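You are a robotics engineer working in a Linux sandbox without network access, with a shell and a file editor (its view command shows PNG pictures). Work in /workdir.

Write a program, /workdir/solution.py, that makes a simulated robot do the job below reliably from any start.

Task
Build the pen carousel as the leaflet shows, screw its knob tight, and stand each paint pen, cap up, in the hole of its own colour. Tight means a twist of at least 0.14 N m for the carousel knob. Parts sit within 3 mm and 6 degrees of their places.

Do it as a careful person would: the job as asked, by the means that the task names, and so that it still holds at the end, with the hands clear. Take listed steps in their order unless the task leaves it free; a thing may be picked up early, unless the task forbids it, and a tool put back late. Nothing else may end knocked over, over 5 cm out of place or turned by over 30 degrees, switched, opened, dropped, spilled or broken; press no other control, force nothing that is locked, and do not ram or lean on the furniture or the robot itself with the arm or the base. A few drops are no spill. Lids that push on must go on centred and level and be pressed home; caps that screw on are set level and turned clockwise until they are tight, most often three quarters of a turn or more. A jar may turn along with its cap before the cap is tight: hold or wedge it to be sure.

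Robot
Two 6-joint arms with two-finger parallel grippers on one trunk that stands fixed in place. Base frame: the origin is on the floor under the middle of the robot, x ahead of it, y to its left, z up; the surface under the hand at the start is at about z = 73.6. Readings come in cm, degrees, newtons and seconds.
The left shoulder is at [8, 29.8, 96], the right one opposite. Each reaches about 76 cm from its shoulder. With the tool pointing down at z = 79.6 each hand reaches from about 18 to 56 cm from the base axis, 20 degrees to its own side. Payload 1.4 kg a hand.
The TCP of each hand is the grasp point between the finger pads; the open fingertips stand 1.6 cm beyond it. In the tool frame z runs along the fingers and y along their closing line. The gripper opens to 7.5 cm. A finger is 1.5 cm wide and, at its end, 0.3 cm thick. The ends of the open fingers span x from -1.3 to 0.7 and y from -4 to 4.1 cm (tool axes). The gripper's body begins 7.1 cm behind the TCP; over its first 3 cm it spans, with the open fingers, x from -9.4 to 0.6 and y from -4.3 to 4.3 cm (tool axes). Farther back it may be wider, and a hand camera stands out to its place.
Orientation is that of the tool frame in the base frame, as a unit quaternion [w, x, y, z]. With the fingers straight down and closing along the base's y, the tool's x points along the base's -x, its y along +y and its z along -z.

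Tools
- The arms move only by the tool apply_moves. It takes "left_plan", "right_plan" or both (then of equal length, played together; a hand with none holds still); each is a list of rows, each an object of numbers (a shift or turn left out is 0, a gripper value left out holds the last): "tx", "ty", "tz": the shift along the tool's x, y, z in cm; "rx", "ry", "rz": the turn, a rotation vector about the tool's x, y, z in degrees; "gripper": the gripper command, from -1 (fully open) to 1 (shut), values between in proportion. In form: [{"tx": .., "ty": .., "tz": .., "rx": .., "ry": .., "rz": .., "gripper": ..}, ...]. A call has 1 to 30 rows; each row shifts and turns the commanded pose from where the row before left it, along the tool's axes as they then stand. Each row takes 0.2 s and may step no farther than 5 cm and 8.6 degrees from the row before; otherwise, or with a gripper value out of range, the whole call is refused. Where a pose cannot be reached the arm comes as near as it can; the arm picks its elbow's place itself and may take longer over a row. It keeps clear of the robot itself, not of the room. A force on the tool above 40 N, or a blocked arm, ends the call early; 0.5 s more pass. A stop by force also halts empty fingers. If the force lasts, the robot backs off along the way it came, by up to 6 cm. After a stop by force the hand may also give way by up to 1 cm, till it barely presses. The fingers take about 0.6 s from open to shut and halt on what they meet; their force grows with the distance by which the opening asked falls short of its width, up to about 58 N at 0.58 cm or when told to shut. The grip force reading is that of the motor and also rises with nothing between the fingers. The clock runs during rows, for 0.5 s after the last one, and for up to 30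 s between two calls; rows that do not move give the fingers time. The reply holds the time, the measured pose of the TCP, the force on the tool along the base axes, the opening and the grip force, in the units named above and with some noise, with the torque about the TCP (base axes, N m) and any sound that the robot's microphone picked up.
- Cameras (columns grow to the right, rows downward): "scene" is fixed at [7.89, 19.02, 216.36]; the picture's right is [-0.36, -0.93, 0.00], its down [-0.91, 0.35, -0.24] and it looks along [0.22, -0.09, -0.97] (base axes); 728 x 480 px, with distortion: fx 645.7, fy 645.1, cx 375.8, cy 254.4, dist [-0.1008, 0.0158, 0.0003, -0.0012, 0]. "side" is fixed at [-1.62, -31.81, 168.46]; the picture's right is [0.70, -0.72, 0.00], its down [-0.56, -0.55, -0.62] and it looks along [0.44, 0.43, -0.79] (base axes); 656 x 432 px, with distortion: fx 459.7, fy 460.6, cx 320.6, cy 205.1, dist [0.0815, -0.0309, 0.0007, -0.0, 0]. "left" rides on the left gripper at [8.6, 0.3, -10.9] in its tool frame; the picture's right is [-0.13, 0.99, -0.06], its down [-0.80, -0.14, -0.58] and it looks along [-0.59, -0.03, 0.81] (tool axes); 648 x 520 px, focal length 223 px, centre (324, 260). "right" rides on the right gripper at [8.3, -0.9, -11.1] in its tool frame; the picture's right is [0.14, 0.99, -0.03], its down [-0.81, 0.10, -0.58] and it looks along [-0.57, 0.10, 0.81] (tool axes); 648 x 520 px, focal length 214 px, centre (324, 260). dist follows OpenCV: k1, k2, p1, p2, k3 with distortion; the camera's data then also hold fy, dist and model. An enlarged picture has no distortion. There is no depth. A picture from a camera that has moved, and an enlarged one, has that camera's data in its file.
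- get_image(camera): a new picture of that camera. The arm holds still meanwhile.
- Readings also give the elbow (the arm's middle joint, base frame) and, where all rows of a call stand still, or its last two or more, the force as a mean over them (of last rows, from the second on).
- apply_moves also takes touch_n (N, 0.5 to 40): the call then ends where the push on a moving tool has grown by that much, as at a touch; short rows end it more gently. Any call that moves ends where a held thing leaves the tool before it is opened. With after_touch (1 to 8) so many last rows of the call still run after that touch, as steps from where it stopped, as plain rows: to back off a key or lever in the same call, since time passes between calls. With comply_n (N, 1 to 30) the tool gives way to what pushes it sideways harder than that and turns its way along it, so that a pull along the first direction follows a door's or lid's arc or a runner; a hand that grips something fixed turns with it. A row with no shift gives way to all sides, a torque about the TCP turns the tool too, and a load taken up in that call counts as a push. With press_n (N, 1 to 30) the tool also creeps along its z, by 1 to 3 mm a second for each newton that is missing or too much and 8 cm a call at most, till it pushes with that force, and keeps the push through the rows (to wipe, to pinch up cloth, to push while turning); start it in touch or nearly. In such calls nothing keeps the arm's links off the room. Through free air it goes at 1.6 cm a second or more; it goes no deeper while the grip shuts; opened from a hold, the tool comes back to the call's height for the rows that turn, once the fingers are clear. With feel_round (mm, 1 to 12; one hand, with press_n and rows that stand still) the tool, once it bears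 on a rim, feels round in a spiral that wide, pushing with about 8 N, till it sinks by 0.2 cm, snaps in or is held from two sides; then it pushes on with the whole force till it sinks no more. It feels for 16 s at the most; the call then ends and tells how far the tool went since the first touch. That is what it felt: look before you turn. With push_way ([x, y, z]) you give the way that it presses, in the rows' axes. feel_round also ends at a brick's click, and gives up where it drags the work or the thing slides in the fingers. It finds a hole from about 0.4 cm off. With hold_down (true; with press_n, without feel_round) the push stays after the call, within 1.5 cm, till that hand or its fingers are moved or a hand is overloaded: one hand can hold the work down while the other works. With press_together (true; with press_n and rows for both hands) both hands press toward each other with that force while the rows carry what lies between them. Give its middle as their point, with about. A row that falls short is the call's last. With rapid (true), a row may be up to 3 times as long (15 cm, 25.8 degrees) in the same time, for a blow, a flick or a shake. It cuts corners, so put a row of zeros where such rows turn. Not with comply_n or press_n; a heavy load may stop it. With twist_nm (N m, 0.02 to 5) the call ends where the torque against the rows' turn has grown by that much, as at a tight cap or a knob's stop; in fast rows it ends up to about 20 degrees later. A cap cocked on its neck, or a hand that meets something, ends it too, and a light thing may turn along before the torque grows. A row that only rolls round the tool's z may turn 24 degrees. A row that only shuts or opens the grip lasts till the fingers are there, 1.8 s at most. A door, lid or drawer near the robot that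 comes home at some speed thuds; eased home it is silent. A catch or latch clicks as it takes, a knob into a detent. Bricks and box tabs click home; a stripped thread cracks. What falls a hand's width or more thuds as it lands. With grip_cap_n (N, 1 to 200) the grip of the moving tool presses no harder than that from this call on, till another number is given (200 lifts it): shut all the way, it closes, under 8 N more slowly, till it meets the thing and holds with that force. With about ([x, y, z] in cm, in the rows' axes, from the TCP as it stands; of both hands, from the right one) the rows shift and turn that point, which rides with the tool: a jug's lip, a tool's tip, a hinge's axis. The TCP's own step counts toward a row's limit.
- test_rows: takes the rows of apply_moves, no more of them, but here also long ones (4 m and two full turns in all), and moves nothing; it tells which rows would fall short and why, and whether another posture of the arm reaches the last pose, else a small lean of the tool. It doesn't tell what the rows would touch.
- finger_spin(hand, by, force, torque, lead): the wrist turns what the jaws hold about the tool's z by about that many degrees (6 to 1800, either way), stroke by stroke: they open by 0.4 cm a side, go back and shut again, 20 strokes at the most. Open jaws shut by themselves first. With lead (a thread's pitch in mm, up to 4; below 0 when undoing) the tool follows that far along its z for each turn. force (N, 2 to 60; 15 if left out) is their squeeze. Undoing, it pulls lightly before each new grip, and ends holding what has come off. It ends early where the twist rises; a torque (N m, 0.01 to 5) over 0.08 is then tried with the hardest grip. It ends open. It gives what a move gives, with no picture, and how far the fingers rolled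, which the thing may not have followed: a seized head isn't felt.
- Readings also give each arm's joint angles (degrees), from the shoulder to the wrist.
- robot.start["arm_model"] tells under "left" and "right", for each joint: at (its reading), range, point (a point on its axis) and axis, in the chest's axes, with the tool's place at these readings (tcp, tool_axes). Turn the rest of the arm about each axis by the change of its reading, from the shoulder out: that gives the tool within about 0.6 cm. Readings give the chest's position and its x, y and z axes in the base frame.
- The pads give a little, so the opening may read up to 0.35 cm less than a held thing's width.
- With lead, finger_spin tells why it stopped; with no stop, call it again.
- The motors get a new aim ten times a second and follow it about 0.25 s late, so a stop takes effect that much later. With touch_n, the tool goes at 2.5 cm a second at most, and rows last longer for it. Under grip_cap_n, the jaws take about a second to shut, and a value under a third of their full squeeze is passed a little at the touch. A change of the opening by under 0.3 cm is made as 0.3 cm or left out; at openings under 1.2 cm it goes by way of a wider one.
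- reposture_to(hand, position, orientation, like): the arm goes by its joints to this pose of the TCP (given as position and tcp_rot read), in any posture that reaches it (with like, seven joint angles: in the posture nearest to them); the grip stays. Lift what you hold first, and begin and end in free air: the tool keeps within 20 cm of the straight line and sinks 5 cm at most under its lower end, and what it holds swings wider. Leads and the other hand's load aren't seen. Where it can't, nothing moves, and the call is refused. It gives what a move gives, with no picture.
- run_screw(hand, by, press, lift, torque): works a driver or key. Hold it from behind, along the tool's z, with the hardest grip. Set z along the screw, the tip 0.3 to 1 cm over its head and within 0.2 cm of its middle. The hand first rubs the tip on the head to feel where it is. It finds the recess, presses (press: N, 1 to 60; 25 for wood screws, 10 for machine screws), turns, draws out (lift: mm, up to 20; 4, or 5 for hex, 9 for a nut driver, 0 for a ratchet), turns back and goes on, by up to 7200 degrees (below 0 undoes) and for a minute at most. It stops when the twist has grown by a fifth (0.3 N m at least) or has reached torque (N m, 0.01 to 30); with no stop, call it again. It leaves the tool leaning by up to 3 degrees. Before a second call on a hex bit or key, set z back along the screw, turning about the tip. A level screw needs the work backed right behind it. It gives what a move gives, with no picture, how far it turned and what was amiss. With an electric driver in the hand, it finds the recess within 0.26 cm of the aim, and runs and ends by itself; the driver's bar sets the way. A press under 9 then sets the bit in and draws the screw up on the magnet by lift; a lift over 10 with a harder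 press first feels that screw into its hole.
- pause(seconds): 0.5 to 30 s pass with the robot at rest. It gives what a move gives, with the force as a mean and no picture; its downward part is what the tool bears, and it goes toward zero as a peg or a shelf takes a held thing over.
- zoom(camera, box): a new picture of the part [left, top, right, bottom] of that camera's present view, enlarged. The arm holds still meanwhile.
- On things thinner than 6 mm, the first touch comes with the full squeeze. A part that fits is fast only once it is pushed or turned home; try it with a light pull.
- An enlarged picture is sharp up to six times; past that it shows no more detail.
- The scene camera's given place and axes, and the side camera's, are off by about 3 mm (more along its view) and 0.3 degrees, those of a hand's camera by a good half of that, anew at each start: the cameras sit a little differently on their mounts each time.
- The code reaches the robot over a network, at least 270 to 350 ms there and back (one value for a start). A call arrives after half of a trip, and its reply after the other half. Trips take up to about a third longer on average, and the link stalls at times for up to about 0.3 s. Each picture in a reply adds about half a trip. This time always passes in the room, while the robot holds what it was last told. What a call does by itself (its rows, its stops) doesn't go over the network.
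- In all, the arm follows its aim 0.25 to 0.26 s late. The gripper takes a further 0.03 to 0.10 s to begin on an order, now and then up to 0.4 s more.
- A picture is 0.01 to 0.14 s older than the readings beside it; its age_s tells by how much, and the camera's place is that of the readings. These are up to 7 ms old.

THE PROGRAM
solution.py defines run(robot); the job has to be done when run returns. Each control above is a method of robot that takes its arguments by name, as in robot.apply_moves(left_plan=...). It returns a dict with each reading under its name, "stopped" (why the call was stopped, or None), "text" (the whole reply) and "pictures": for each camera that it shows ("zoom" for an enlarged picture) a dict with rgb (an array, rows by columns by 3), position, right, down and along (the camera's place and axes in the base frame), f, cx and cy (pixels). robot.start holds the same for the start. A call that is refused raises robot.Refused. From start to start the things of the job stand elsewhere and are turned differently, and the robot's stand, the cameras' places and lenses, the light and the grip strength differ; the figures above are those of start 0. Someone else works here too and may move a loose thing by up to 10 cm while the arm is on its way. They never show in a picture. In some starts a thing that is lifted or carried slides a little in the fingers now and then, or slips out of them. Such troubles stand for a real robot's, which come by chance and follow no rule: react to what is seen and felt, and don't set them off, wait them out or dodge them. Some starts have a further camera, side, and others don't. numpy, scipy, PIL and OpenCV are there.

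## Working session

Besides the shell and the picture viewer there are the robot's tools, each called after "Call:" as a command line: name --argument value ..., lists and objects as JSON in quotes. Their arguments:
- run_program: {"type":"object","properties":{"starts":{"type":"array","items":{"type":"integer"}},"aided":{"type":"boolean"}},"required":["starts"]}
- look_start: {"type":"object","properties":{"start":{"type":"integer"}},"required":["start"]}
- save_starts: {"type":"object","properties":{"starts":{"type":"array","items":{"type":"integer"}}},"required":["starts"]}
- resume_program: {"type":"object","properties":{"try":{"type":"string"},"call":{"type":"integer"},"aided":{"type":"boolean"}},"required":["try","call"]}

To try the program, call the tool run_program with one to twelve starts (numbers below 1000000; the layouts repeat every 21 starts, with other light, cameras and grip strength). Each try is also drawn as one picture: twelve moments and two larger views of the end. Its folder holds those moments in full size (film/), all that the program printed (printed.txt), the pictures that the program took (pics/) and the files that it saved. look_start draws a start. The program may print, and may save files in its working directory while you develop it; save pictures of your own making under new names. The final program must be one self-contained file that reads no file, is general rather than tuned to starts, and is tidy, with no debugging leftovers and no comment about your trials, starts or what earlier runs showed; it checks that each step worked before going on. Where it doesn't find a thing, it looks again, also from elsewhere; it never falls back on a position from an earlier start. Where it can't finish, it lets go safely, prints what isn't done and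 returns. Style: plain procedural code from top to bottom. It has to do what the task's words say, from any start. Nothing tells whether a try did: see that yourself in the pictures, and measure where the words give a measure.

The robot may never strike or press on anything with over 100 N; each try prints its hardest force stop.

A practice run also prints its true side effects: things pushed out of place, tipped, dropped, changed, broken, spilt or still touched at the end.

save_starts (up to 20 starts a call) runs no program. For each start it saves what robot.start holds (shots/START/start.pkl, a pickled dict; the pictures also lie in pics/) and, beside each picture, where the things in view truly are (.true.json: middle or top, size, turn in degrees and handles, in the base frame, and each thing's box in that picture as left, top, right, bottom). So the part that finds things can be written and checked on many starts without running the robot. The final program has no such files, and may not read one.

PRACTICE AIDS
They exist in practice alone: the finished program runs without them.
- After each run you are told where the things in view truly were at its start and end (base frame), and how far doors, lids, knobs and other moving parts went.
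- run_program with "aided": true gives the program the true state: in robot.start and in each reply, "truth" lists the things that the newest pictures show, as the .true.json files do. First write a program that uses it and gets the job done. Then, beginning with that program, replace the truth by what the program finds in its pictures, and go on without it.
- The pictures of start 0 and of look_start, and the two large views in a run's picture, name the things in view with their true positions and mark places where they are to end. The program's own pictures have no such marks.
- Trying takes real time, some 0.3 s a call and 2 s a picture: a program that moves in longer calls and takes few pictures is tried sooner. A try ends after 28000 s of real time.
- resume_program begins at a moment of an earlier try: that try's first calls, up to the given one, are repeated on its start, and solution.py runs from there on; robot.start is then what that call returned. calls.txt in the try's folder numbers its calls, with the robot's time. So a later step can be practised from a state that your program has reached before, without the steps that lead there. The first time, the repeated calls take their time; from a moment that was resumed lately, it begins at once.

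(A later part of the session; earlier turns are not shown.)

```bash
cd /workdir && wc -l src/* dev/* && cat src/00_head.py src/10_geom.py src/20_motion.py src/25_gripper.py
```

```text
    22 src/00_head.py
   152 src/10_geom.py
   115 src/20_motion.py
    58 src/25_gripper.py
   122 src/30_pictures.py
   160 src/40_calib.py
   149 src/50_shapes.py
    55 src/55_parts.py
   277 src/60_find.py
   193 src/70_plan.py
   136 src/75_survey.py
   171 src/80_handle.py
    85 src/85_knob.py
    39 src/88_run.py
    65 dev/aid.py
    85 dev/common.py
    27 dev/e1.py
    19 dev/e2.py
    30 dev/e3.py
    20 dev/e4.py
    24 dev/e5.py
    26 dev/e6.py
    35 dev/e7.py
    51 dev/e8.py
    19 dev/e9.py
    15 dev/f1.py
    77 dev/kin.py
  2227 total
"""Builds the pen carousel, screws its knob tight and stands the twelve paint pens in it.

Lengths are in cm and angles in degrees. A pose is a 4 x 4 matrix. The state of the job lives in one
namespace, `job`, that the functions hand to each other.
"""
from types import SimpleNamespace

import cv2
import numpy as np
from scipy.optimize import linear_sum_assignment
from scipy.spatial import ConvexHull

cv2.setNumThreads(1)

SIDE = {"left": 1, "right": -1}
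OTHER = {"left": "right", "right": "left"}
UP = np.array([0.0, 0.0, 1.0])
WIDE_OPEN = 7.5
TABLE_Z = 73.8  # roughly; the cameras measure the true height
GRIP_FORCE = 20  # N
TIGHT = 0.14  # N m
RANDOM = np.random.default_rng(0)


# ---------------------------------------------------------------- poses and arm kinematics

TOOL_DOWN = np.diag([-1.0, 1.0, -1.0, 1.0])
JOINT_LOW = np.array([-140.0, -85.0, -70.0, -174.0, -84.0, -114.0])
JOINT_HIGH = np.array([140.0, 115.0, 80.0, -4.0, 84.0, 114.0])


def norm(v):
    return np.linalg.norm(v, axis=-1)


def unit(v):
    return v / np.maximum(norm(v), 1e-12)[..., None]


def wrap(angle):
    return (angle + 180) % 360 - 180


def heading(angle):
    a = np.radians(angle)
    return np.stack([np.cos(a), np.sin(a), 0 * a], -1)


def bearing_of(v):
    return np.degrees(np.arctan2(v[..., 1], v[..., 0]))


def grid(xs, ys):
    return np.dstack([*np.meshgrid(xs, ys), np.zeros((len(ys), len(xs)))])


def shift(v):
    v = np.asarray(v, float)
    pose = np.tile(np.eye(4), v.shape[:-1] + (1, 1))
    pose[..., :3, 3] = v
    return pose


def turn(axis, angle):
    i, j = {"x": (1, 2), "y": (2, 0), "z": (0, 1)}[axis]
    a = np.radians(angle)
    pose = np.tile(np.eye(4), np.shape(a) + (1, 1))
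    pose[..., i, i] = pose[..., j, j] = np.cos(a)
    pose[..., j, i] = np.sin(a)
    pose[..., i, j] = -np.sin(a)
    return pose


def to_pose(six):
    """The pose for a shift and a rotation vector."""
    pose = shift(six[:3])
    pose[:3, :3] = cv2.Rodrigues(np.radians(np.asarray(six[3:6], float)))[0]
    return pose


def to_six(pose):
    return np.r_[pose[:3, 3], np.degrees(cv2.Rodrigues(pose[:3, :3].copy())[0][:, 0])]


def inv(pose):
    back = shift(-(pose[..., None, :3, 3] @ pose[..., :3, :3])[..., 0, :])
    back[..., :3, :3] = np.swapaxes(pose[..., :3, :3], -1, -2)
    return back


def apply(pose, points):
    return np.asarray(points, float) @ pose[:3, :3].T + pose[:3, 3]


def apply_all(poses, points):
    return points @ np.swapaxes(poses[..., :3, :3], -1, -2) + poses[..., None, :3, 3]


def lifted(pose, height):
    return shift(np.multiply.outer(height, UP)) @ pose


def swing(a, b):
    """The least rotation that takes direction a to direction b."""
    axis = np.cross(a, b) + 1e-9 * np.cross(a, [0.6, 0.8, 0.0])
    return to_pose(np.r_[0, 0, 0, unit(axis) * angle_between(a, b)])


def angle_between(a, b):
    return np.degrees(np.arctan2(norm(np.cross(a, b)), np.dot(a, b)))


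def about(point, rotation):
    return shift(point) @ rotation @ shift(-np.asarray(point))


def spun_like(pose, model):
    """The pose of a round thing, spun about its own axis to be most like another."""
    return shift(pose[:3, 3]) @ swing(model[:3, 2], pose[:3, 2]) @ shift(-model[:3, 3]) @ model


def tool_pose(point, yaw, lean):
    """The tool at a point, closing level, its fingers leaning from straight down toward the heading yaw."""
    return shift(point) @ turn("z", yaw) @ turn("y", -np.asarray(lean)) @ TOOL_DOWN


def shoulder(hand):
    return np.array([6.0, 30.0 * SIDE[hand], 96.0])


def arm_pose(hand, joints):
    a = np.moveaxis(np.asarray(joints, float), -1, 0)
    return (shift(shoulder(hand)) @ turn("z", a[0]) @ shift([2, 0, 0]) @ turn("y", a[1]) @ shift([0, 0, 26.4])
            @ turn("y", a[2]) @ shift([24.5, 0, 6]) @ turn("y", a[3]) @ shift([0, 0, -7.4])
            @ turn("x", a[4]) @ turn("z", a[5]) @ shift([-4.4, 0, -16.63]) @ TOOL_DOWN)


def arm_joints(hand, pose):
    """The joint angles for a tool pose; NaN where it is out of reach."""
    wrist = pose[..., :3, :] @ [-4.4, 0, -16.63, 1] - shoulder(hand)
    waist = bearing_of(wrist)
    m = turn("z", -waist) @ pose @ TOOL_DOWN
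    pitch = np.arctan2(m[..., 0, 2], m[..., 2, 2])
    side = -np.arcsin(np.clip(m[..., 1, 2], -1, 1))
    roll = np.arctan2(m[..., 1, 0], m[..., 1, 1])
    out, up = norm(wrist[..., :2]) - 2 + 7.4 * np.sin(pitch), wrist[..., 2] + 7.4 * np.cos(pitch)
    upper, fore, span = 26.4, np.hypot(24.5, 6), np.hypot(out, up)
    with np.errstate(invalid="ignore"):
        elbow = np.arccos((span ** 2 - upper ** 2 - fore ** 2) / (2 * upper * fore)) - np.arctan2(24.5, 6)
        lift = np.arctan2(out, up) - np.arccos((span ** 2 + upper ** 2 - fore ** 2) / (2 * span * upper))
    return np.stack([waist, *np.degrees([lift, elbow, pitch - lift - elbow, side, roll])], -1)


def joint_room(hand, pose):
    """How many degrees the joint nearest to its limit has left at a pose; negative where out of reach."""
    joints = arm_joints(hand, pose)
    return np.nan_to_num(np.minimum(joints - JOINT_LOW, JOINT_HIGH - joints), nan=-90).min(-1)


# Prior spread of an arm's errors: base pose, joint offsets, joint gains, sag of three joints, waist play, tool pose.
ERROR_SPREAD = np.array([0.7] * 3 + [0.8] * 3 + [1.0] * 6 + [0.15] * 6 + [0.25] * 3 + [0.04] + [0.4] * 3 + [3.0] * 3)


def true_pose(hand, errors, joints, play):
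    """Where the tool truly is at these joint readings; play (-1 to 1) tells which way the waist last turned."""
    joints = np.asarray(joints, float)
    upper, fore, wrist = np.radians(np.moveaxis(np.cumsum(joints[..., 1:4], -1), -1, 0))
    on_wrist = -12 * np.sin(wrist)
    on_elbow = on_wrist + 34 * np.cos(fore) + 8 * np.sin(fore)
    load = np.stack([on_elbow / 50 + np.sin(upper), on_elbow / 50, on_wrist / 12], -1)
    bent = joints * (1 + errors[12:18] / 50) + errors[6:12]
    bent[..., 1:4] += (errors[18:21] + [0.3, 0.1, 0.3]) * load
    bent[..., 0] -= (errors[21] + 0.1) * play
    return about(shoulder(hand), to_pose(errors[:6])) @ arm_pose(hand, bent) @ to_pose(errors[22:])


# ---------------------------------------------------------------- moving

ROW_GRAIN = np.array([100, 100, 100, 10, 10, 10])  # steps to a cm or degree; the robot rounds finer rows off


def read_pose(reply, hand):
    w, *axis = reply[hand + "_tcp_rot"]
    angle = 2 * np.degrees(np.arctan2(norm(axis), w))
    return to_pose(np.r_[reply[hand + "_position"], unit(np.array(axis)) * angle])


def take_readings(job, reply):
    job.reply = reply
    for hand in SIDE:
        joints = arm_joints(hand, read_pose(reply, hand))
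        if np.isfinite(joints).all():
            job.play[hand] = np.clip(job.play[hand] + 10 * (joints[0] - job.joints.get(hand, joints)[0]), -1, 1)
            job.joints[hand] = joints


def gap(job, hand):
    return job.reply[hand + "_finger_gap"]


def tool_now(job, hand):
    return true_pose(hand, job.errors[hand], job.joints[hand], job.play[hand])


def tool_at(job, hand, reading):
    """Where the tool truly is when the arm reads this pose."""
    return true_pose(hand, job.errors[hand], arm_joints(hand, reading), job.play[hand])


def reading_for(job, hand, pose):
    """The pose that the arm reads when its tool truly is at this one."""
    reading = pose @ inv(to_pose(job.errors[hand][22:]))
    for _ in range(3):
        reading = reading @ inv(tool_at(job, hand, reading)) @ pose
    return reading


def aim_of(job, hand):
    """The true pose that the tool has last been sent to."""
    return tool_at(job, hand, job.command[hand])


def send(job, hand, readings, opening=None, give=2.5, **options):
    """Runs a hand through a list of commanded poses; tells whether it got to within `give` of the end."""
    for first in range(0, len(readings), 30):
        rows = []
        for pose in readings[first:first + 30]:
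            change = np.round(to_six(inv(job.command[hand]) @ pose) * ROW_GRAIN) / ROW_GRAIN
            rows.append(dict(zip(("tx", "ty", "tz", "rx", "ry", "rz"), change.tolist())))
            if opening is not None:
                rows[-1]["gripper"] = float(np.clip(1 - 2 * opening / WIDE_OPEN, -1, 1))
            job.command[hand] = job.command[hand] @ to_pose(change)
        take_readings(job, job.robot.apply_moves(**{hand + "_plan": rows}, **options))
        lag = to_six(inv(job.command[hand]) @ read_pose(job.reply, hand))
        if job.reply["stopped"] or max(norm(lag[:3]), norm(lag[3:]) / 5) > give:
            job.command[hand] = read_pose(job.reply, hand)
            return False
    return True


def in_steps(poses, step):
    """The way through some poses, without the first, in straight steps of at most that length."""
    steps = []
    for start, end in zip(poses, poses[1:]):
        change = to_six(inv(start) @ end)
        count = int(max(norm(change[:3]) / step, norm(change[3:]) / min(8, 6 * step))) + 1
        steps += [start @ to_pose(change * (i + 1) / count) for i in range(count)]
    return np.array(steps)


def joint_path(job, hand, start, end):
    """Poses along the way between two on which all joints turn evenly."""
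    a, b = arm_joints(hand, reading_for(job, hand, np.array([start, end])))
    coarse = arm_pose(hand, np.linspace(a, b, 9))
    length = max(norm(np.diff(coarse[:, :3, 3], axis=0)).max() / 2.7, norm(np.diff(coarse[:, :3, :3], axis=0)).max() / 0.11)
    return true_pose(hand, job.errors[hand], np.linspace(a, b, int(8 * np.nan_to_num(length)) + 2), job.play[hand])


def glide(job, hand, poses, step=3.0, **options):
    """Moves the tool in straight lines through true poses; tells whether it got to the end."""
    readings = reading_for(job, hand, np.array(poses))
    return np.isfinite(readings).all() and send(job, hand, in_steps([job.command[hand], *readings], step), **options)


def nudge(job, hand, way, step=0.5, **options):
    """Shifts the commanded pose along the base's axes."""
    return send(job, hand, in_steps([job.command[hand], shift(way) @ job.command[hand]], step), **options)


def held_up(job, hand):
    """Whether the tool stays farther above its command than the joints' friction explains."""
    return job.reply["stopped"] or job.reply[hand + "_position"][2] - job.command[hand][2, 3] > 0.95


def sink_to(job, hand, pose, within, point=(0, 0, 0)):
    """Sinks in ever shorter steps, making up for the joints' lag, till a point of the tool is that near to its place.

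    Going down all the time keeps the friction in the joints the same. Gives the height that is left over.
    """
    for attempt in range(10):
        miss = apply(pose, point) - apply(tool_now(job, hand), point)
        if held_up(job, hand) or max(norm(miss[:2]), -miss[2] / 1.5) < within * (1 + attempt / 6):
            break
        nudge(job, hand, np.clip(0.8 * miss, [-0.6, -0.6, -2.5], [0.6, 0.6, 0]), touch_n=6)
    return -miss[2]


def set_fingers(job, hand, opening, **options):
    send(job, hand, [job.command[hand]] * 2, opening, **options)


# ---------------------------------------------------------------- the gripper's shape

def convex(corners):
    hull = ConvexHull(corners)
    return SimpleNamespace(corners=hull.points, faces=np.unique(hull.equations.round(4), axis=0))


def block(xs, ys, zs):
    return convex([(x, y, z) for x in xs for y in ys for z in zs])


def finger_piece(*cuts):
    """A piece of a finger between two cuts (z, least x, thickness), with y counted from its pad."""
    return convex([(x, y, z) for z, back, thick in cuts for x in (back, 0.6) for y in (0, thick)])


FINGER = [finger_piece((1.5, -0.9, 0.3), (-1.5, -3.6, 0.85)), finger_piece((-1.5, -3.6, 0.85), (-5.5, -9.4, 2.6)),
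          finger_piece((-5.5, -10, 2.6), (-7.1, -10, 2.6))]
HAND_BODY = [block((-9.6, 0.7), (-4.3, 4.3), (-10.5, -6.3)), block((-7.4, -1.4), (-3, 3), (-20, -10)),
             block((-2, 10.5), (-2.1, 2.1), (-14.1, -10.5))]


def gripper_corners(opening):
    finger = np.vstack([piece.corners for piece in FINGER]) + [0, opening / 2, 0]
    return np.vstack([finger, finger * [1, -1, 1]] + [piece.corners for piece in HAND_BODY])


def trunk_room(readings):
    """How far the hand stays from the robot's own trunk and shoulders."""
    balls = np.array([(x, side * y, z, radius) for side in (1, -1) for x, y, z, radius in
                      [(9.3, 0.3, -12.3, 1.8), (-0.4, 3.4, 0.1, 2.5), (-6.6, 2.6, -7.0, 5.3), (-0.7, 4.7, -5.2, 2.9)]])
    x, y, z = np.moveaxis(apply_all(readings, balls[:, :3]), -1, 0)
    trunk = norm(np.maximum(np.stack([x - 15.5, abs(y) - 42.2, abs(z - 81.25) - 4.05], -1), 0))
    shoulders = norm(np.stack([x - 5.7, abs(y) - 30, np.maximum(abs(z - 90.25) - 4.95, 0)], -1)) - 6
    return (np.minimum(trunk, shoulders) - balls[:, 3]).min(-1)


def gripper_distance(points, opening):
    """How far points, given in the tool's axes, lie outside the gripper."""
    mirrored = np.stack([points[..., 0], np.abs(points[..., 1]) - opening / 2, points[..., 2]], -1)
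    return np.min([(p @ piece.faces[:, :3].T + piece.faces[:, 3]).max(-1)
                   for p, pieces in ((mirrored, FINGER), (points, HAND_BODY)) for piece in pieces], 0)


def behind_hands(hands, eye, points):
    """Which points a gripper hides from the eye; hands are pairs of a tool pose and an opening."""
    hidden = np.zeros(len(points), bool)
    for tool, opening in hands:
        frames = [(shift([0, -opening / 2, 0]) @ np.diag([1, side, 1, 1]) @ inv(tool), FINGER) for side in (1, -1)]
        for frame, pieces in frames + [(inv(tool), HAND_BODY[:2])]:
            start, way = apply(frame, points), (eye - points) @ frame[:3, :3].T
            for piece in pieces:
                rate = way @ piece.faces[:, :3].T + 1e-12
                crossing = (0.12 - start @ piece.faces[:, :3].T - piece.faces[:, 3]) / rate
                hidden |= np.where(rate < 0, crossing, 0).max(1) < np.where(rate > 0, crossing, 1).min(1)
    return hidden
```

```bash
cd /workdir && cat src/30_pictures.py src/40_calib.py
```

```text
# ---------------------------------------------------------------- pictures

def camera_pose(picture):
    pose = shift(picture["position"])
    u, _, v = np.linalg.svd(np.stack([picture[k] for k in ("right", "down", "along")], 1))
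    pose[:3, :3] = u @ v
    return pose


def camera_now(job, camera):
    return tool_now(job, camera) @ job.true_mount[camera] if camera in SIDE else job.true_mount[camera]


def take_view(job, camera, box=None):
    """A picture with all that is needed to measure in it."""
    if box is None:
        picture = job.robot.get_image(camera=camera)["pictures"][camera]
    else:
        picture = job.robot.zoom(camera=camera, box=[int(round(b)) for b in box])["pictures"]["zoom"]
    view = SimpleNamespace(camera=camera, rgb=np.ascontiguousarray(picture["rgb"]), f=picture["f"],
                           centre=np.array([picture["cx"], picture["cy"]]) - 0.5)
    if camera in SIDE:
        view.joints = job.joints[camera] = arm_joints(camera, camera_pose(picture) @ inv(job.mount[camera]))
        view.play = job.play[camera]
    view.pose = camera_now(job, camera)
    view.hands = [(tool_now(job, hand), gap(job, hand)) for hand in SIDE]
    return view


def full_pixels(job, camera, points):
    """Where points lie in a camera's whole, distorted picture."""
    lens, local = job.lenses[camera], apply(inv(camera_now(job, camera)), points)
    flat = local[..., :2] / np.maximum(local[..., 2:], 0.1)
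    square = norm(flat)[..., None] ** 2
    k1, k2 = lens.get("dist", (0, 0))[:2]
    return lens["f"] * flat * (1 + k1 * square + k2 * square ** 2) + [lens["cx"], lens["cy"]]


def look_at(job, camera, point, radius):
    """An enlarged view of the ball round a point."""
    size = np.array(job.lenses[camera]["rgb"].shape[1::-1], float)
    axes = camera_now(job, camera)[:3, :3].T
    pixels = np.clip(full_pixels(job, camera, point + radius * np.r_[axes, -axes]), 0, size)
    span = size * np.clip((np.ptp(pixels, axis=0) / size).max(), 1 / 6, 1)
    corner = np.clip((pixels.min(0) + pixels.max(0) - span) / 2, 0, size - span)
    return take_view(job, camera, np.r_[corner, corner + span])


def project(view, points):
    """Pixel indices of points in a view."""
    local = (np.asarray(points, float) - view.pose[:3, 3]) @ view.pose[:3, :3]
    return view.f * local[..., :2] / np.maximum(local[..., 2:], 0.1) + view.centre


def rays(view, pixels):
    flat = (np.asarray(pixels, float) - view.centre) / view.f
    return unit(flat @ view.pose[:3, :2].T + view.pose[:3, 2])


def at_height(view, points, z):
    """Where the camera's rays through points meet the height z."""
    eye = view.pose[:3, 3]
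    way = np.asarray(points, float) - eye
    return eye + way * ((z - eye[2]) / way[..., 2])[..., None]


def sample(image, pixels):
    pixels = np.asarray(pixels, np.float32)
    grid = pixels.reshape(len(pixels), -1, 2)
    return cv2.remap(image, grid, None, cv2.INTER_LINEAR).reshape(pixels.shape[:-1] + image.shape[2:])


def in_picture(view, pixels, margin=2):
    height, width = view.rgb.shape[:2]
    return ((pixels > margin) & (pixels < np.array([width, height]) - 1 - margin)).all(-1)


def altered(view, **changes):
    return SimpleNamespace(**{**vars(view), **changes})


def pixels_per_cm(view, point):
    return view.f / max((point - view.pose[:3, 3]) @ view.pose[:3, 2], 3)


def nearest_views(views, point, radius, count):
    """Cut-outs round a point from the views that show it largest."""
    cuts = []
    for view in sorted(views, key=lambda v: norm(v.pose[:3, 3] - point) / v.f):
        middle, half = project(view, point), (1.3 * radius + 1.5) * pixels_per_cm(view, point)
        if len(cuts) < count and in_picture(view, middle, half / 3) and not behind_hands(view.hands, view.pose[:3, 3], point[None])[0]:
            low, high = np.maximum(middle - half, 0).astype(int), (middle + half).astype(int)
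            cuts.append(altered(view, rgb=view.rgb[low[1]:high[1], low[0]:high[0]].copy(), centre=view.centre - low))
    return cuts


def grey(rgb):
    return cv2.cvtColor(rgb, cv2.COLOR_RGB2GRAY)


PLAN_CORNER, PLAN_STEP, PLAN_SIZE = np.array([12.0, -62.0]), 0.1, (700, 1440)


def plan_view(view, image, z):
    """An image of the view, redrawn as a plan of the table at height z: x along its columns, y along its rows."""
    grid = np.c_[PLAN_STEP * np.eye(3)[:, :2], np.r_[PLAN_CORNER, z] - view.pose[:3, 3]]
    lens = np.array([[view.f, 0, view.centre[0]], [0, view.f, view.centre[1]], [0, 0, 1]])
    warp = lens @ view.pose[:3, :3].T @ grid
    plan = cv2.warpPerspective(image, warp, PLAN_SIZE, flags=cv2.INTER_LINEAR | cv2.WARP_INVERSE_MAP)
    plan[warp[2, 0] * np.arange(PLAN_SIZE[0]) + warp[2, 2] < -warp[2, 1] * np.arange(PLAN_SIZE[1])[:, None]] = 0
    return plan


def from_plan(pixels, z):
    xy = PLAN_CORNER + PLAN_STEP * np.asarray(pixels, float)
    return np.concatenate([xy, np.full(xy.shape[:-1] + (1,), z)], -1)


def to_plan(points):
    return (np.asarray(points)[..., :2] - PLAN_CORNER) / PLAN_STEP


# ---------------------------------------------------------------- calibration of the arms and cameras

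def gripper_mask(views):
    """The pixels of a hand's camera that stay dark in all its views: the gripper itself."""
    brightest = np.sort([grey(v.rgb) for v in views], 0)[-2]
    dark = cv2.morphologyEx((brightest < 0.7 * np.median(brightest)).astype(np.uint8), cv2.MORPH_OPEN, np.ones((3, 3)))
    return cv2.dilate(dark, np.ones((15, 15))) > 0


def features(view, hidden, z):
    """SIFT features of a view as it is and of its plan of the table: (pixels, descriptors, plan pixels) of each."""
    sift = cv2.SIFT_create(900, contrastThreshold=0.02, enable_precise_upscale=True)
    image, free = grey(view.rgb), np.uint8(~hidden)
    near = np.zeros(PLAN_SIZE[::-1], np.uint8)
    cv2.circle(near, to_plan(view.pose[:3, 3]).astype(int).tolist(), int(0.2 * view.f / PLAN_STEP), 1, -1)
    near &= cv2.erode(plan_view(view, free, z), np.ones((15, 15)))
    x, y, w, h = cv2.boundingRect(near)
    window = np.s_[y:y + max(h, 16), x:x + max(w, 16)]
    found = []
    for on_plan, picture, mask in ((False, image, free), (True, plan_view(view, image, z)[window], near[window])):
        keys, words = sift.detectAndCompute(picture, mask)
        spots = np.array([k.pt for k in keys]).reshape(-1, 2) + np.multiply(on_plan, [x, y])
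        words = np.sqrt(words / words.sum(1, keepdims=True)) if keys else np.zeros((0, 128))
        found.append((project(view, from_plan(spots, z)) if on_plan else spots, np.float16(words), spots))
    return found


def match_features(view_a, view_b, a, b, on_plan):
    """Pairs of indices of the features that look alike and fit one motion between the views."""
    if min(len(a[0]), len(b[0])) < 8:
        return []
    likeness = np.float32(a[1]) @ np.float32(b[1]).T
    if on_plan:
        for k in (0, 1):
            likeness[np.abs(np.float32(a[2][:, k, None]) - np.float32(b[2][:, k])) > 7 / PLAN_STEP] = 0.7
    rows = np.arange(len(likeness))
    best, back = likeness.argmax(1), likeness.argmax(0)
    first = likeness[rows, best]
    likeness[rows, best] = 0
    rows = rows[(1 - first < 0.52 * (1 - likeness.max(1))) & (back[best] == rows) & (first > 0.9)]
    if len(rows) < 10:
        return []
    flat_a, flat_b = (a[0][rows] - view_a.centre) / view_a.f, (b[0][best[rows]] - view_b.centre) / view_b.f
    fits = cv2.findEssentialMat(flat_a, flat_b, np.eye(3), cv2.RANSAC, 0.99, 0.004, 60)[1]
    if fits is None or fits.sum() < 10:
        return []
    return [(i, best[i]) for i in rows[fits[:, 0] > 0]]


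def find_tracks(views, found):
    """Points seen in three or more views: their places, and rows of (view, point, pixel)."""
    parent = {}

    def root(key):
        while parent.setdefault(key, key) != key:
            key = parent[key]
        return key

    for i in range(len(views)):
        for j in range(i):
            for kind in (0, 1) if views[i].camera in SIDE or views[j].camera in SIDE else ():
                for a, b in match_features(views[i], views[j], found[i][kind], found[j][kind], kind):
                    parent[root((i, *found[i][kind][0][a]))] = root((j, *found[j][kind][0][b]))
    tracks = {}
    for key in list(parent):
        tracks.setdefault(root(key), []).append(key)
    points, sightings = [], []
    for track in tracks.values():
        if len(track) < 3 or len({key[0] for key in track}) < len(track):
            continue
        eyes = np.array([views[key[0]].pose[:3, 3] for key in track])
        ways = np.array([rays(views[key[0]], key[1:]) for key in track])
        across = np.eye(3) - ways[:, :, None] * ways[:, None]
        point = np.linalg.solve(across.sum(0) + 1e-9 * np.eye(3), np.einsum("nij,nj->i", across, eyes))
        if (unit(point - eyes) * ways).sum(1).min() > 0.99 and norm(point - eyes).min() > 8 and (ways @ ways.T).min() < 0.99:
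            sightings += [(key[0], len(points), *key[1:]) for key in track]
            points.append(point)
    return np.array(points), np.array(sightings)


def view_poses(job, views, unknowns):
    """The cameras' true poses, given both arms' errors and the scene camera's in one vector."""
    poses = np.tile(job.mount["scene"] @ to_pose(unknowns[-6:]), (len(views), 1, 1))
    for hand, errors in zip(SIDE, unknowns[:-6].reshape(2, -1)):
        own = [i for i, v in enumerate(views) if v.camera == hand]
        joints, play = [views[i].joints for i in own], np.array([views[i].play for i in own])
        poses[own] = true_pose(hand, errors, joints, play) @ job.mount[hand]
    return poses


def adjust_bundle(job, views, points, sightings):
    """Fits the arms' and the scene camera's errors to the tracks; gives them and the median miss in pixels."""
    prior = np.r_[ERROR_SPREAD, ERROR_SPREAD, 0.25, 0.25, 0.4, 0.25, 0.25, 0.25] ** -2.0
    unknowns = np.zeros(len(prior))
    seen_in, seen = sightings[:, 0].astype(int), sightings[:, 1].astype(int)
    focal = np.array([v.f for v in views])[seen_in, None]
    flat = (sightings[:, 2:] - np.array([v.centre for v in views])[seen_in]) / focal
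    gain = np.minimum(focal, 900)
    for step in range(22):
        poses = view_poses(job, views, unknowns)
        if step % 6 == 0:
            rates = np.array([view_poses(job, views, unknowns + e) - poses for e in 1e-4 * np.eye(len(prior))]) * 1e4
            spin = rates[..., :3, :3] @ poses[:, :3, :3].transpose(0, 2, 1)
            by_unknown = np.concatenate([rates[..., :3, 3], spin[..., [2, 0, 1], [1, 2, 0]]], -1).reshape(len(prior), -1)
        way, axes = points[seen] - poses[seen_in, :3, 3], poses[seen_in, :3, :3].transpose(0, 2, 1)
        local = np.einsum("nij,nj->ni", axes, way)
        depth = np.maximum(local[:, 2:], 3)
        miss = (local[:, :2] / depth - flat) * gain
        weight = 1 / np.hypot(1, norm(miss) / max(0.5, 15 * 0.75 ** step))[:, None]
        by_point = (axes[:, :2] - (local[:, :2] / depth)[..., None] * axes[:, 2:]) * (weight * gain / depth)[..., None]
        rows = np.concatenate([-by_point, np.cross(by_point, way[:, None]), by_point, (miss * weight)[..., None]], 2)
        products = rows.transpose(0, 2, 1) @ rows
        of_view, of_point = np.zeros((len(views), 6, 10)), np.zeros((len(points), 3, 4))
        np.add.at(of_view, seen_in, products[:, :6])
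        np.add.at(of_point, seen, products[:, 6:9, 6:])
        mixed = np.zeros((len(points), 3, len(views), 6))
        mixed[seen, :, seen_in] = products[:, 6:9, :6]
        mixed = np.concatenate([mixed.reshape(len(points), 3, -1), of_point[..., 3:]], 2)
        solved = np.linalg.inv(of_point[..., :3] + 1e-3 * np.eye(3)) @ mixed
        system = -mixed[..., :-1].reshape(3 * len(points), -1).T @ solved.reshape(3 * len(points), -1)
        for i, block in enumerate(of_view):
            system[6 * i:6 * i + 6, 6 * i:6 * i + 6] += block[:, :6]
            system[6 * i:6 * i + 6, -1] += block[:, 9]
        change = -np.linalg.solve(by_unknown @ system[:, :-1] @ by_unknown.T + np.diag(prior),
                                  by_unknown @ system[:, -1] + prior * unknowns)
        unknowns += change
        points = points - solved @ np.r_[change @ by_unknown, 1]
    return unknowns, np.median(norm(miss))


def finger_offset(job, hand, views):
    """The shift of the tool that puts the fingers where the hand's camera sees them."""
    corners = np.array([(0.6, 1.55, -3.2), (0.6, 0.83, -1.6), (0.6, 0.52, -0.3), (0.6, 0.24, 1.4), (0.6, -0.05, 1.4),
                        (-0.9, 0.02, 1.45), (-3.6, 0.17, -1.5)]) + [0, WIDE_OPEN / 2, 0]
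    points = np.linspace(corners[:-1], corners[1:], 8)[1:-1].reshape(-1, 3)
    tangents = np.tile(unit(np.diff(corners, axis=0)), (6, 1))
    fingers = SimpleNamespace(points=np.r_[points, points * [1, -1, 1]], tangents=np.r_[tangents, tangents * [1, -1, 1]],
                              tubes=np.zeros((0, 4)), height=0)
    bright = np.sort([grey(v.rgb) for v in views], 0)[-5:].mean(0).astype(np.uint8)
    view = SimpleNamespace(rgb=np.dstack([bright] * 3), f=views[0].f, centre=views[0].centre, pose=job.mount[hand], hands=[])
    return locate(fingers, [np.eye(4)], 1.0, [view], [0.25, 0.25, 0.3, 0, 0, 0, 0]).pose


def calibrate(job, views, others):
    """Learns from overlapping views how arms and cameras are off their readings, and corrects these and other views."""
    own = {hand: [v for v in views if v.camera == hand] for hand in SIDE}
    masks = {hand: gripper_mask(own[hand]) for hand in SIDE}
    found = [features(v, masks.get(v.camera, np.zeros(v.rgb.shape[:2], bool)), job.mat_z) for v in views]
    unknowns, miss = adjust_bundle(job, views, *find_tracks(views, found))
    job.true_mount["scene"] = job.mount["scene"] @ to_pose(unknowns[-6:])
    for hand, errors in zip(SIDE, unknowns[:-6].reshape(2, -1)):
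        offset = finger_offset(job, hand, own[hand])
        job.errors[hand] = np.r_[errors[:22], to_six(to_pose(errors[22:]) @ offset)]
        job.true_mount[hand] = inv(offset) @ job.mount[hand]
    for view, pose in zip(views + others, view_poses(job, views + others, unknowns)):
        view.pose = pose
        view.hands = [(pose @ inv(job.true_mount[view.camera]), WIDE_OPEN)] if view.camera in SIDE else []
    return miss < 0.8
```

```bash
cd /workdir && cat src/50_shapes.py src/55_parts.py
```

```text
# ---------------------------------------------------------------- fitting turned shapes to the edges in pictures

def make_shape(tubes, rims, marks=()):
    """A turned shape: tubes (bore, radius, bottom, top), visible rims (radius, z) and circles (x, y, z, radius)."""
    points, tangents = [], []
    for *middle, radius in [(0, 0, z, radius) for radius, z in rims] + list(marks):
        angles = np.linspace(0, 360, int(np.clip(36 * radius, 20, 120)), endpoint=False)
        points.append(middle + radius * heading(angles))
        tangents.append(heading(angles + 90))
    tubes = np.array(tubes, float)
    return SimpleNamespace(tubes=tubes, points=np.vstack(points), tangents=np.vstack(tangents),
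                           radius=tubes[:, 1].max(), height=tubes[:, 3].max(), pivot=tubes[:, 3].max() / 2)


def behind_shape(shape, eye, points):
    """Which points the shape hides from the eye, all in the shape's own axes."""
    bore, radius, bottom, top = (shape.tubes + [0.06, -0.06, 0.06, -0.06]).T[..., None]
    way = eye - points + 1e-9
    enter, leave = np.sort(np.clip([(z - points[:, 2]) / way[:, 2] for z in (bottom, top)], 0, 1), 0)
    nearest = np.clip(-(points * way)[:, :2].sum(1) / norm(way[:, :2]) ** 2, enter, leave)
    off_axis = norm(points[:, :2] + np.array([nearest, enter, leave])[..., None] * way[:, :2])
    return ((leave > enter) & (off_axis[0] < radius) & (off_axis.max(0) > bore)).any(0)


def outline(shape, placed, view, screens=()):
    """The shape's edge points that a view can see, in the shape's axes, and their normals in the picture."""
    eye = apply(np.linalg.inv(placed), view.pose[:3, 3])
    points, tangents = [shape.points], [shape.tangents]
    for _, radius, bottom, top in shape.tubes:
        graze = np.degrees(np.arccos(min(1, radius / norm(eye[:2]))))
        for side in (-graze, graze) if graze > 20 else ():
            points.append(radius * heading(bearing_of(eye) + side) + np.arange(bottom + 0.12, top - 0.08, 0.18)[:, None] * UP)
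            tangents.append(0 * points[-1] + UP)
    points, tangents = np.vstack(points), np.vstack(tangents)
    seen = ~behind_shape(shape, eye, points) & in_picture(view, project(view, apply(placed, points)))
    points, tangents = points[seen], tangents[seen]
    world = apply(placed, points)
    seen = ~behind_hands(view.hands, view.pose[:3, 3], world)
    for other, its_place in screens:
        back = np.linalg.inv(its_place)
        seen &= ~behind_shape(other, apply(back, view.pose[:3, 3]), apply(back, world))
    along = unit(project(view, apply(placed, points + 0.01 * tangents)) - project(view, world))
    return points[seen], along[seen, ::-1] * [1, -1]


def sized(pose, scale):
    return pose * [scale, scale, scale, 1]


def slopes(rgb, blur):
    """The slopes of the three colours along the columns and along the rows, with dark tones spread out."""
    image = cv2.GaussianBlur(np.sqrt(np.float32(rgb) + 8) * 20, (0, 0), blur)
    return [cv2.Sobel(image, cv2.CV_32F, *order, scale=1 / 8) for order in ((1, 0), (0, 1))]


def edge_field(view, zoom):
    """The direction of the edges in the view at a reduced size, as the cosine and sine of twice their angle."""
    across, down = slopes(cv2.resize(view.rgb, None, fx=zoom, fy=zoom, interpolation=cv2.INTER_AREA), 0.8)
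    power = (across ** 2 + down ** 2).sum(2)
    power += 12 + 0.5 * cv2.dilate(power, np.ones((3, 3)))
    return 1.5 * np.dstack([(across ** 2 - down ** 2).sum(2), 2 * (across * down).sum(2)]) / power[..., None]


def search_shape(shape, pose, scale, views, spread, screens=()):
    """Tries poses within twice the spread of a guess; gives the one that best follows the edges, and its score."""
    middle = apply(pose, UP * scale * shape.pivot)
    outlines = [outline(shape, sized(pose, scale), view, screens) for view in views]
    best, span = np.zeros((1, 6)), 2 * np.array(spread[:6])
    for count, grain in zip((1500, 600, 400, 300), (0.22, 0.12, 0.07) if len(views) > 2 else (0.1, 0.07, 0.05, 0.04)):
        tries = RANDOM.choice(best, count) + span * RANDOM.uniform(-1, 1, (count, 6))
        moves = shift(middle + tries[:, :3]) @ turn("x", tries[:, 3]) @ turn("y", tries[:, 4]) @ turn("z", tries[:, 5]) @ shift(-middle)
        placed, scores = np.float32(moves @ sized(pose, scale)), np.zeros(count)
        for view, (points, normals) in zip(views, outlines):
            if len(points) < 8:
                continue
            some = np.s_[::len(points) // 160 + 1]
            zoom = min(1, 1 / (grain * pixels_per_cm(view, middle)))
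            lens = np.c_[zoom * view.f * np.eye(3)[:, :2], np.r_[zoom * (view.centre + 0.5) - 0.5, 1]] @ inv(view.pose)[:3]
            spots = np.float32(np.c_[points, np.ones(len(points))][some]) @ (np.float32(lens) @ placed).transpose(0, 2, 1)
            nx, ny = normals[some].T
            agreement = sample(edge_field(view, zoom), spots[..., :2] / spots[..., 2:]).reshape(count, -1)
            doubled = np.c_[nx ** 2 - ny ** 2, 2 * nx * ny]
            rarity = (np.exp(4 * (doubled @ doubled.T - 1)).sum(1, keepdims=True) + 2) ** -0.7
            scores += agreement @ np.float32(doubled * rarity / rarity.mean()).ravel() / max(len(nx), 30) / len(views)
        best, span = tries[np.argsort(-scores)[:count // 50]], span / 3
    return moves[scores.argmax()] @ pose, scores.max()


def nearest_edges(gradient, pixels, normals, reach):
    """How far along each normal the best edge lies, in pixels, and how sure it is (0 to 1)."""
    steps = np.linspace(-1.3, 1.3, 2 * int(np.clip(1.5 * reach, 5, 20)) + 1) * reach
    across, down = (sample(g, pixels[:, None] + steps[:, None] * normals[:, None]) for g in gradient)
    nx, ny = normals.T[..., None, None]
    strength = norm(across * nx + down * ny)
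    before, here, after = strength[:, :-2], strength[:, 1:-1], strength[:, 2:]
    straight = here > 2.2 * norm(down * nx - across * ny)[:, 1:-1]
    sure = np.where((here > before) & (here >= after) & straight, here ** 2 / (here ** 2 + 9), 0)
    best = np.arange(len(pixels)), (sure * here ** 0.3 * np.exp(-(steps[1:-1] / reach) ** 2)).argmax(1)
    peak = (after - before)[best] / (2 * np.maximum((2 * here - before - after)[best], 1e-3))
    return steps[1:-1][best[1]] + np.clip(peak, -1, 1) * (steps[1] - steps[0]), sure[best]


def fit_shape(shape, pose, scale, views, spread, reach=0.2, screens=()):
    """Pulls a shape onto the edges within reach (cm) of it.

    spread tells how far it may shift and turn along the base's axes and by which share it may grow. Each view
    may be a little off by itself. The result holds pose, scale, the length of the edges found and their share in each view.
    """
    gradients = [slopes(view.rgb, 1.0) for view in views]
    middle = apply(pose, UP * scale * shape.pivot)
    density = [pixels_per_cm(view, middle) for view in views]
    prior = (np.r_[spread, np.repeat(0.04 * np.array(density), 2)] + 1e-5) ** -2.0

    def placed(x):
        return about(middle, to_pose(x)) @ sized(pose, scale * (1 + x[6]))

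    x = np.zeros(len(prior))
    for step, window in enumerate(np.r_[reach, np.geomspace(reach, 0.035, 8), 0.035]):
        if step % 4 == 0:
            outlines = [outline(shape, placed(x), view, screens) for view in views]
        trials = np.array([placed(x[:7] + nudged) for nudged in 1e-4 * np.eye(8, 7, -1)])
        system, pull, found, length = np.diag(prior), -prior * x, np.zeros(len(views)), 0
        for i, (view, (points, normals)) in enumerate(zip(views, outlines)):
            if len(points) < 8:
                continue
            pixels = project(view, points @ trials[:, :3, :3].transpose(0, 2, 1) + trials[:, None, :3, 3])
            width = max(window * density[i], 1.6)
            miss, sure = nearest_edges(gradients[i], pixels[0] + x[7 + 2 * i:9 + 2 * i], normals, width)
            sure *= np.maximum(1 - (miss / (1.3 * width)) ** 2, 0) ** 2
            rates = np.zeros((len(points), len(x)))
            rates[:, :7] = 1e4 * ((pixels[1:] - pixels[0]) * normals).sum(2).T
            rates[:, 7 + 2 * i:9 + 2 * i] = normals
            system += rates.T * sure @ rates / width ** 2
            pull += rates.T * sure @ miss / width ** 2
            found[i] = sure.sum() / max(len(points), 30)
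            length += 0.15 * len(np.unique(np.round(pixels[0, sure > 0.3] / (0.15 * density[i])) @ [1, 1j]))
        x += np.linalg.solve(system, pull)
    return SimpleNamespace(pose=about(middle, to_pose(x)) @ pose, scale=scale * (1 + x[6]), found=found, length=length,
                           doubt=np.sqrt(np.diag(np.linalg.inv(system))[:7]), offsets=x[7:].reshape(-1, 2))


def locate(shape, guesses, scale, views, spread, screens=()):
    """Searches round each guessed pose and fits the shape at the best find."""
    pose, score = max((search_shape(shape, guess, scale, views, spread, screens) for guess in guesses), key=lambda found: found[1])
    fit = fit_shape(shape, pose, scale, views, spread, 0.15, screens)
    fit.score = score
    return fit


# ---------------------------------------------------------------- the parts, at their nominal size

COLOURS = ["red", "orange", "yellow", "green", "teal", "blue", "purple", "pink", "brown", "black", "grey", "white"]
PENS = [colour + " pen" for colour in COLOURS]
HOLES = 5.78 * heading(-30.0 * np.arange(12)) + 1.4 * UP
RACK_HOLES = np.array([(x, y, 0.35) for x in (-5, 0, 5) for y in (-2.5, 2.5)])
BORE, PITCH, MAT_THICKNESS = 0.55, 0.1, 1.15
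SPINDLE_TOP, THREAD_START, PEN_SEAT, RACK_TOP = 15.4, 15.1, 3.2, 3.0

# The leaflet's order, and how high above the mat each part comes to rest.
SEATS = {"thrust bearing": 1.6, "pen tray": 2.6, "short spacer": 4.8, "colour wheel": 6.4, "long spacer": 9.2,
         "nib dish": 11.8, "brass collar": 13.4, "knob": 14.4}
REVERSIBLE = ["thrust bearing", "short spacer", "long spacer", "brass collar"]


def ring_shape(radius, height):
    rims = [(radius - 0.02, 0.025), (radius - 0.02, height - 0.02), (BORE + 0.1, 0), (BORE + 0.1, height)]
    return make_shape([(BORE, radius - 0.005, 0, height)], rims)


SHAPES = {
    "base": make_shape([(0, 5.47, 0.2, 0.8), (0, 0.5, 1.6, 14.3), (0, 0.29, 14.3, SPINDLE_TOP)],
                       [(5.47, 0.2), (5.47, 0.8), (0.2, SPINDLE_TOP)]),
    "thrust bearing": make_shape([(BORE, 1.5, 0, 0.35), (BORE, 1.4, 0, 1.0), (BORE, 1.5, 0.65, 1.0)],
                                 [(1.5, 0), (1.5, 0.35), (1.5, 0.65), (1.5, 1.0), (0.63, 0), (0.63, 1.0)]),
    "pen tray": make_shape([(BORE, 7.22, 0, 0.6), (6.82, 7.22, 0.6, 1.0), (BORE, 1.4, 0.6, 2.2)],
                           [(7.14, 0.1), (7.14, 1.0), (6.82, 1.0), (6.82, 0.6), (1.4, 0.6), (1.38, 2.17), (0.53, 2.1)]),
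    "short spacer": ring_shape(1.0, 1.6),
    "colour wheel": make_shape([(BORE, 7.3, 0, 1.4), (BORE, 1.4, 1.4, 2.8)],
                               [(7.3, 0), (7.3, 1.33), (2.4, 1.4), (1.4, 1.4), (1.38, 2.77), (0.53, 2.68)],
                               [(*hole, radius) for hole in HOLES for radius in (0.85, 1.27)]),
    "long spacer": ring_shape(1.0, 2.6),
    "nib dish": make_shape([(BORE, 1.0, 0, 1.6), (2.42, 2.7, 0.8, 1.6)],
                           [(2.7, 0.8), (2.7, 1.6), (2.42, 1.6), (1.0, 1.6), (BORE + 0.1, 1.6)]),
    "brass collar": ring_shape(0.9, 1.0),
    "knob": make_shape([(0, 1.0, 0, 0.6), (0, 1.48, 0.6, 1.9), (0, 1.2, 1.9, 2.2)], [(0.98, 0), (1.45, 0.6), (1.46, 1.9), (1.2, 2.2)]),
    **dict.fromkeys(PENS, make_shape([(0, 0.606, 0, 13.5)], [(0.59, 0), (0.606, 9.5), (0.606, 12.3), (0.56, 13.5)])),
}

# The colours of the parts against the grey mat, as logarithms: brightness, red over blue, green over both.
TINTS = {"thrust bearing": (0.2, 0, -0.05), "pen tray": (0.15, 0.45, 0.05), "short spacer": (-0.85, 0, -0.05),
         "colour wheel": (0.15, 0.45, 0.05), "long spacer": (-0.85, 0, -0.05), "nib dish": (0.2, 0.05, -0.05),
         "brass collar": (-0.35, 1.0, 0.25), "knob": (-0.85, 0, -0.05)}
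PEN_TINTS = np.array([(-0.38, 1.02, -0.45), (-0.17, 1.04, -0.02), (-0.12, 1.23, 0.47), (-0.44, 0.03, 0.5),
                      (-0.24, -0.89, 0.37), (-0.42, -0.94, -0.18), (-0.25, -0.35, -0.49), (0.18, 0.15, -0.36),
                      (-0.51, 0.38, -0.06), (-0.83, -0.02, -0.04), (-0.01, -0.04, -0.04), (0.42, -0.02, -0.03)])
TINTS.update(zip(PENS, PEN_TINTS))
PEN_PAINT = np.outer([2, 3.4, 5.5, 7, 8.5, 12.9, 13.2], UP)

# Where things are held: their width between the pads, and how high above their bottom the fingers end.
HOLDS = {"thrust bearing": (3.0, 0.18), "pen tray": (2.8, 0.85), "short spacer": (2.0, 0.28), "colour wheel": (2.8, 1.62),
         "long spacer": (2.0, 0.9), "nib dish": (5.4, 0.5), "brass collar": (1.8, 0.18), "knob": (2.9, 0.7),
         **dict.fromkeys(PENS, (1.2, 11.3))}
```

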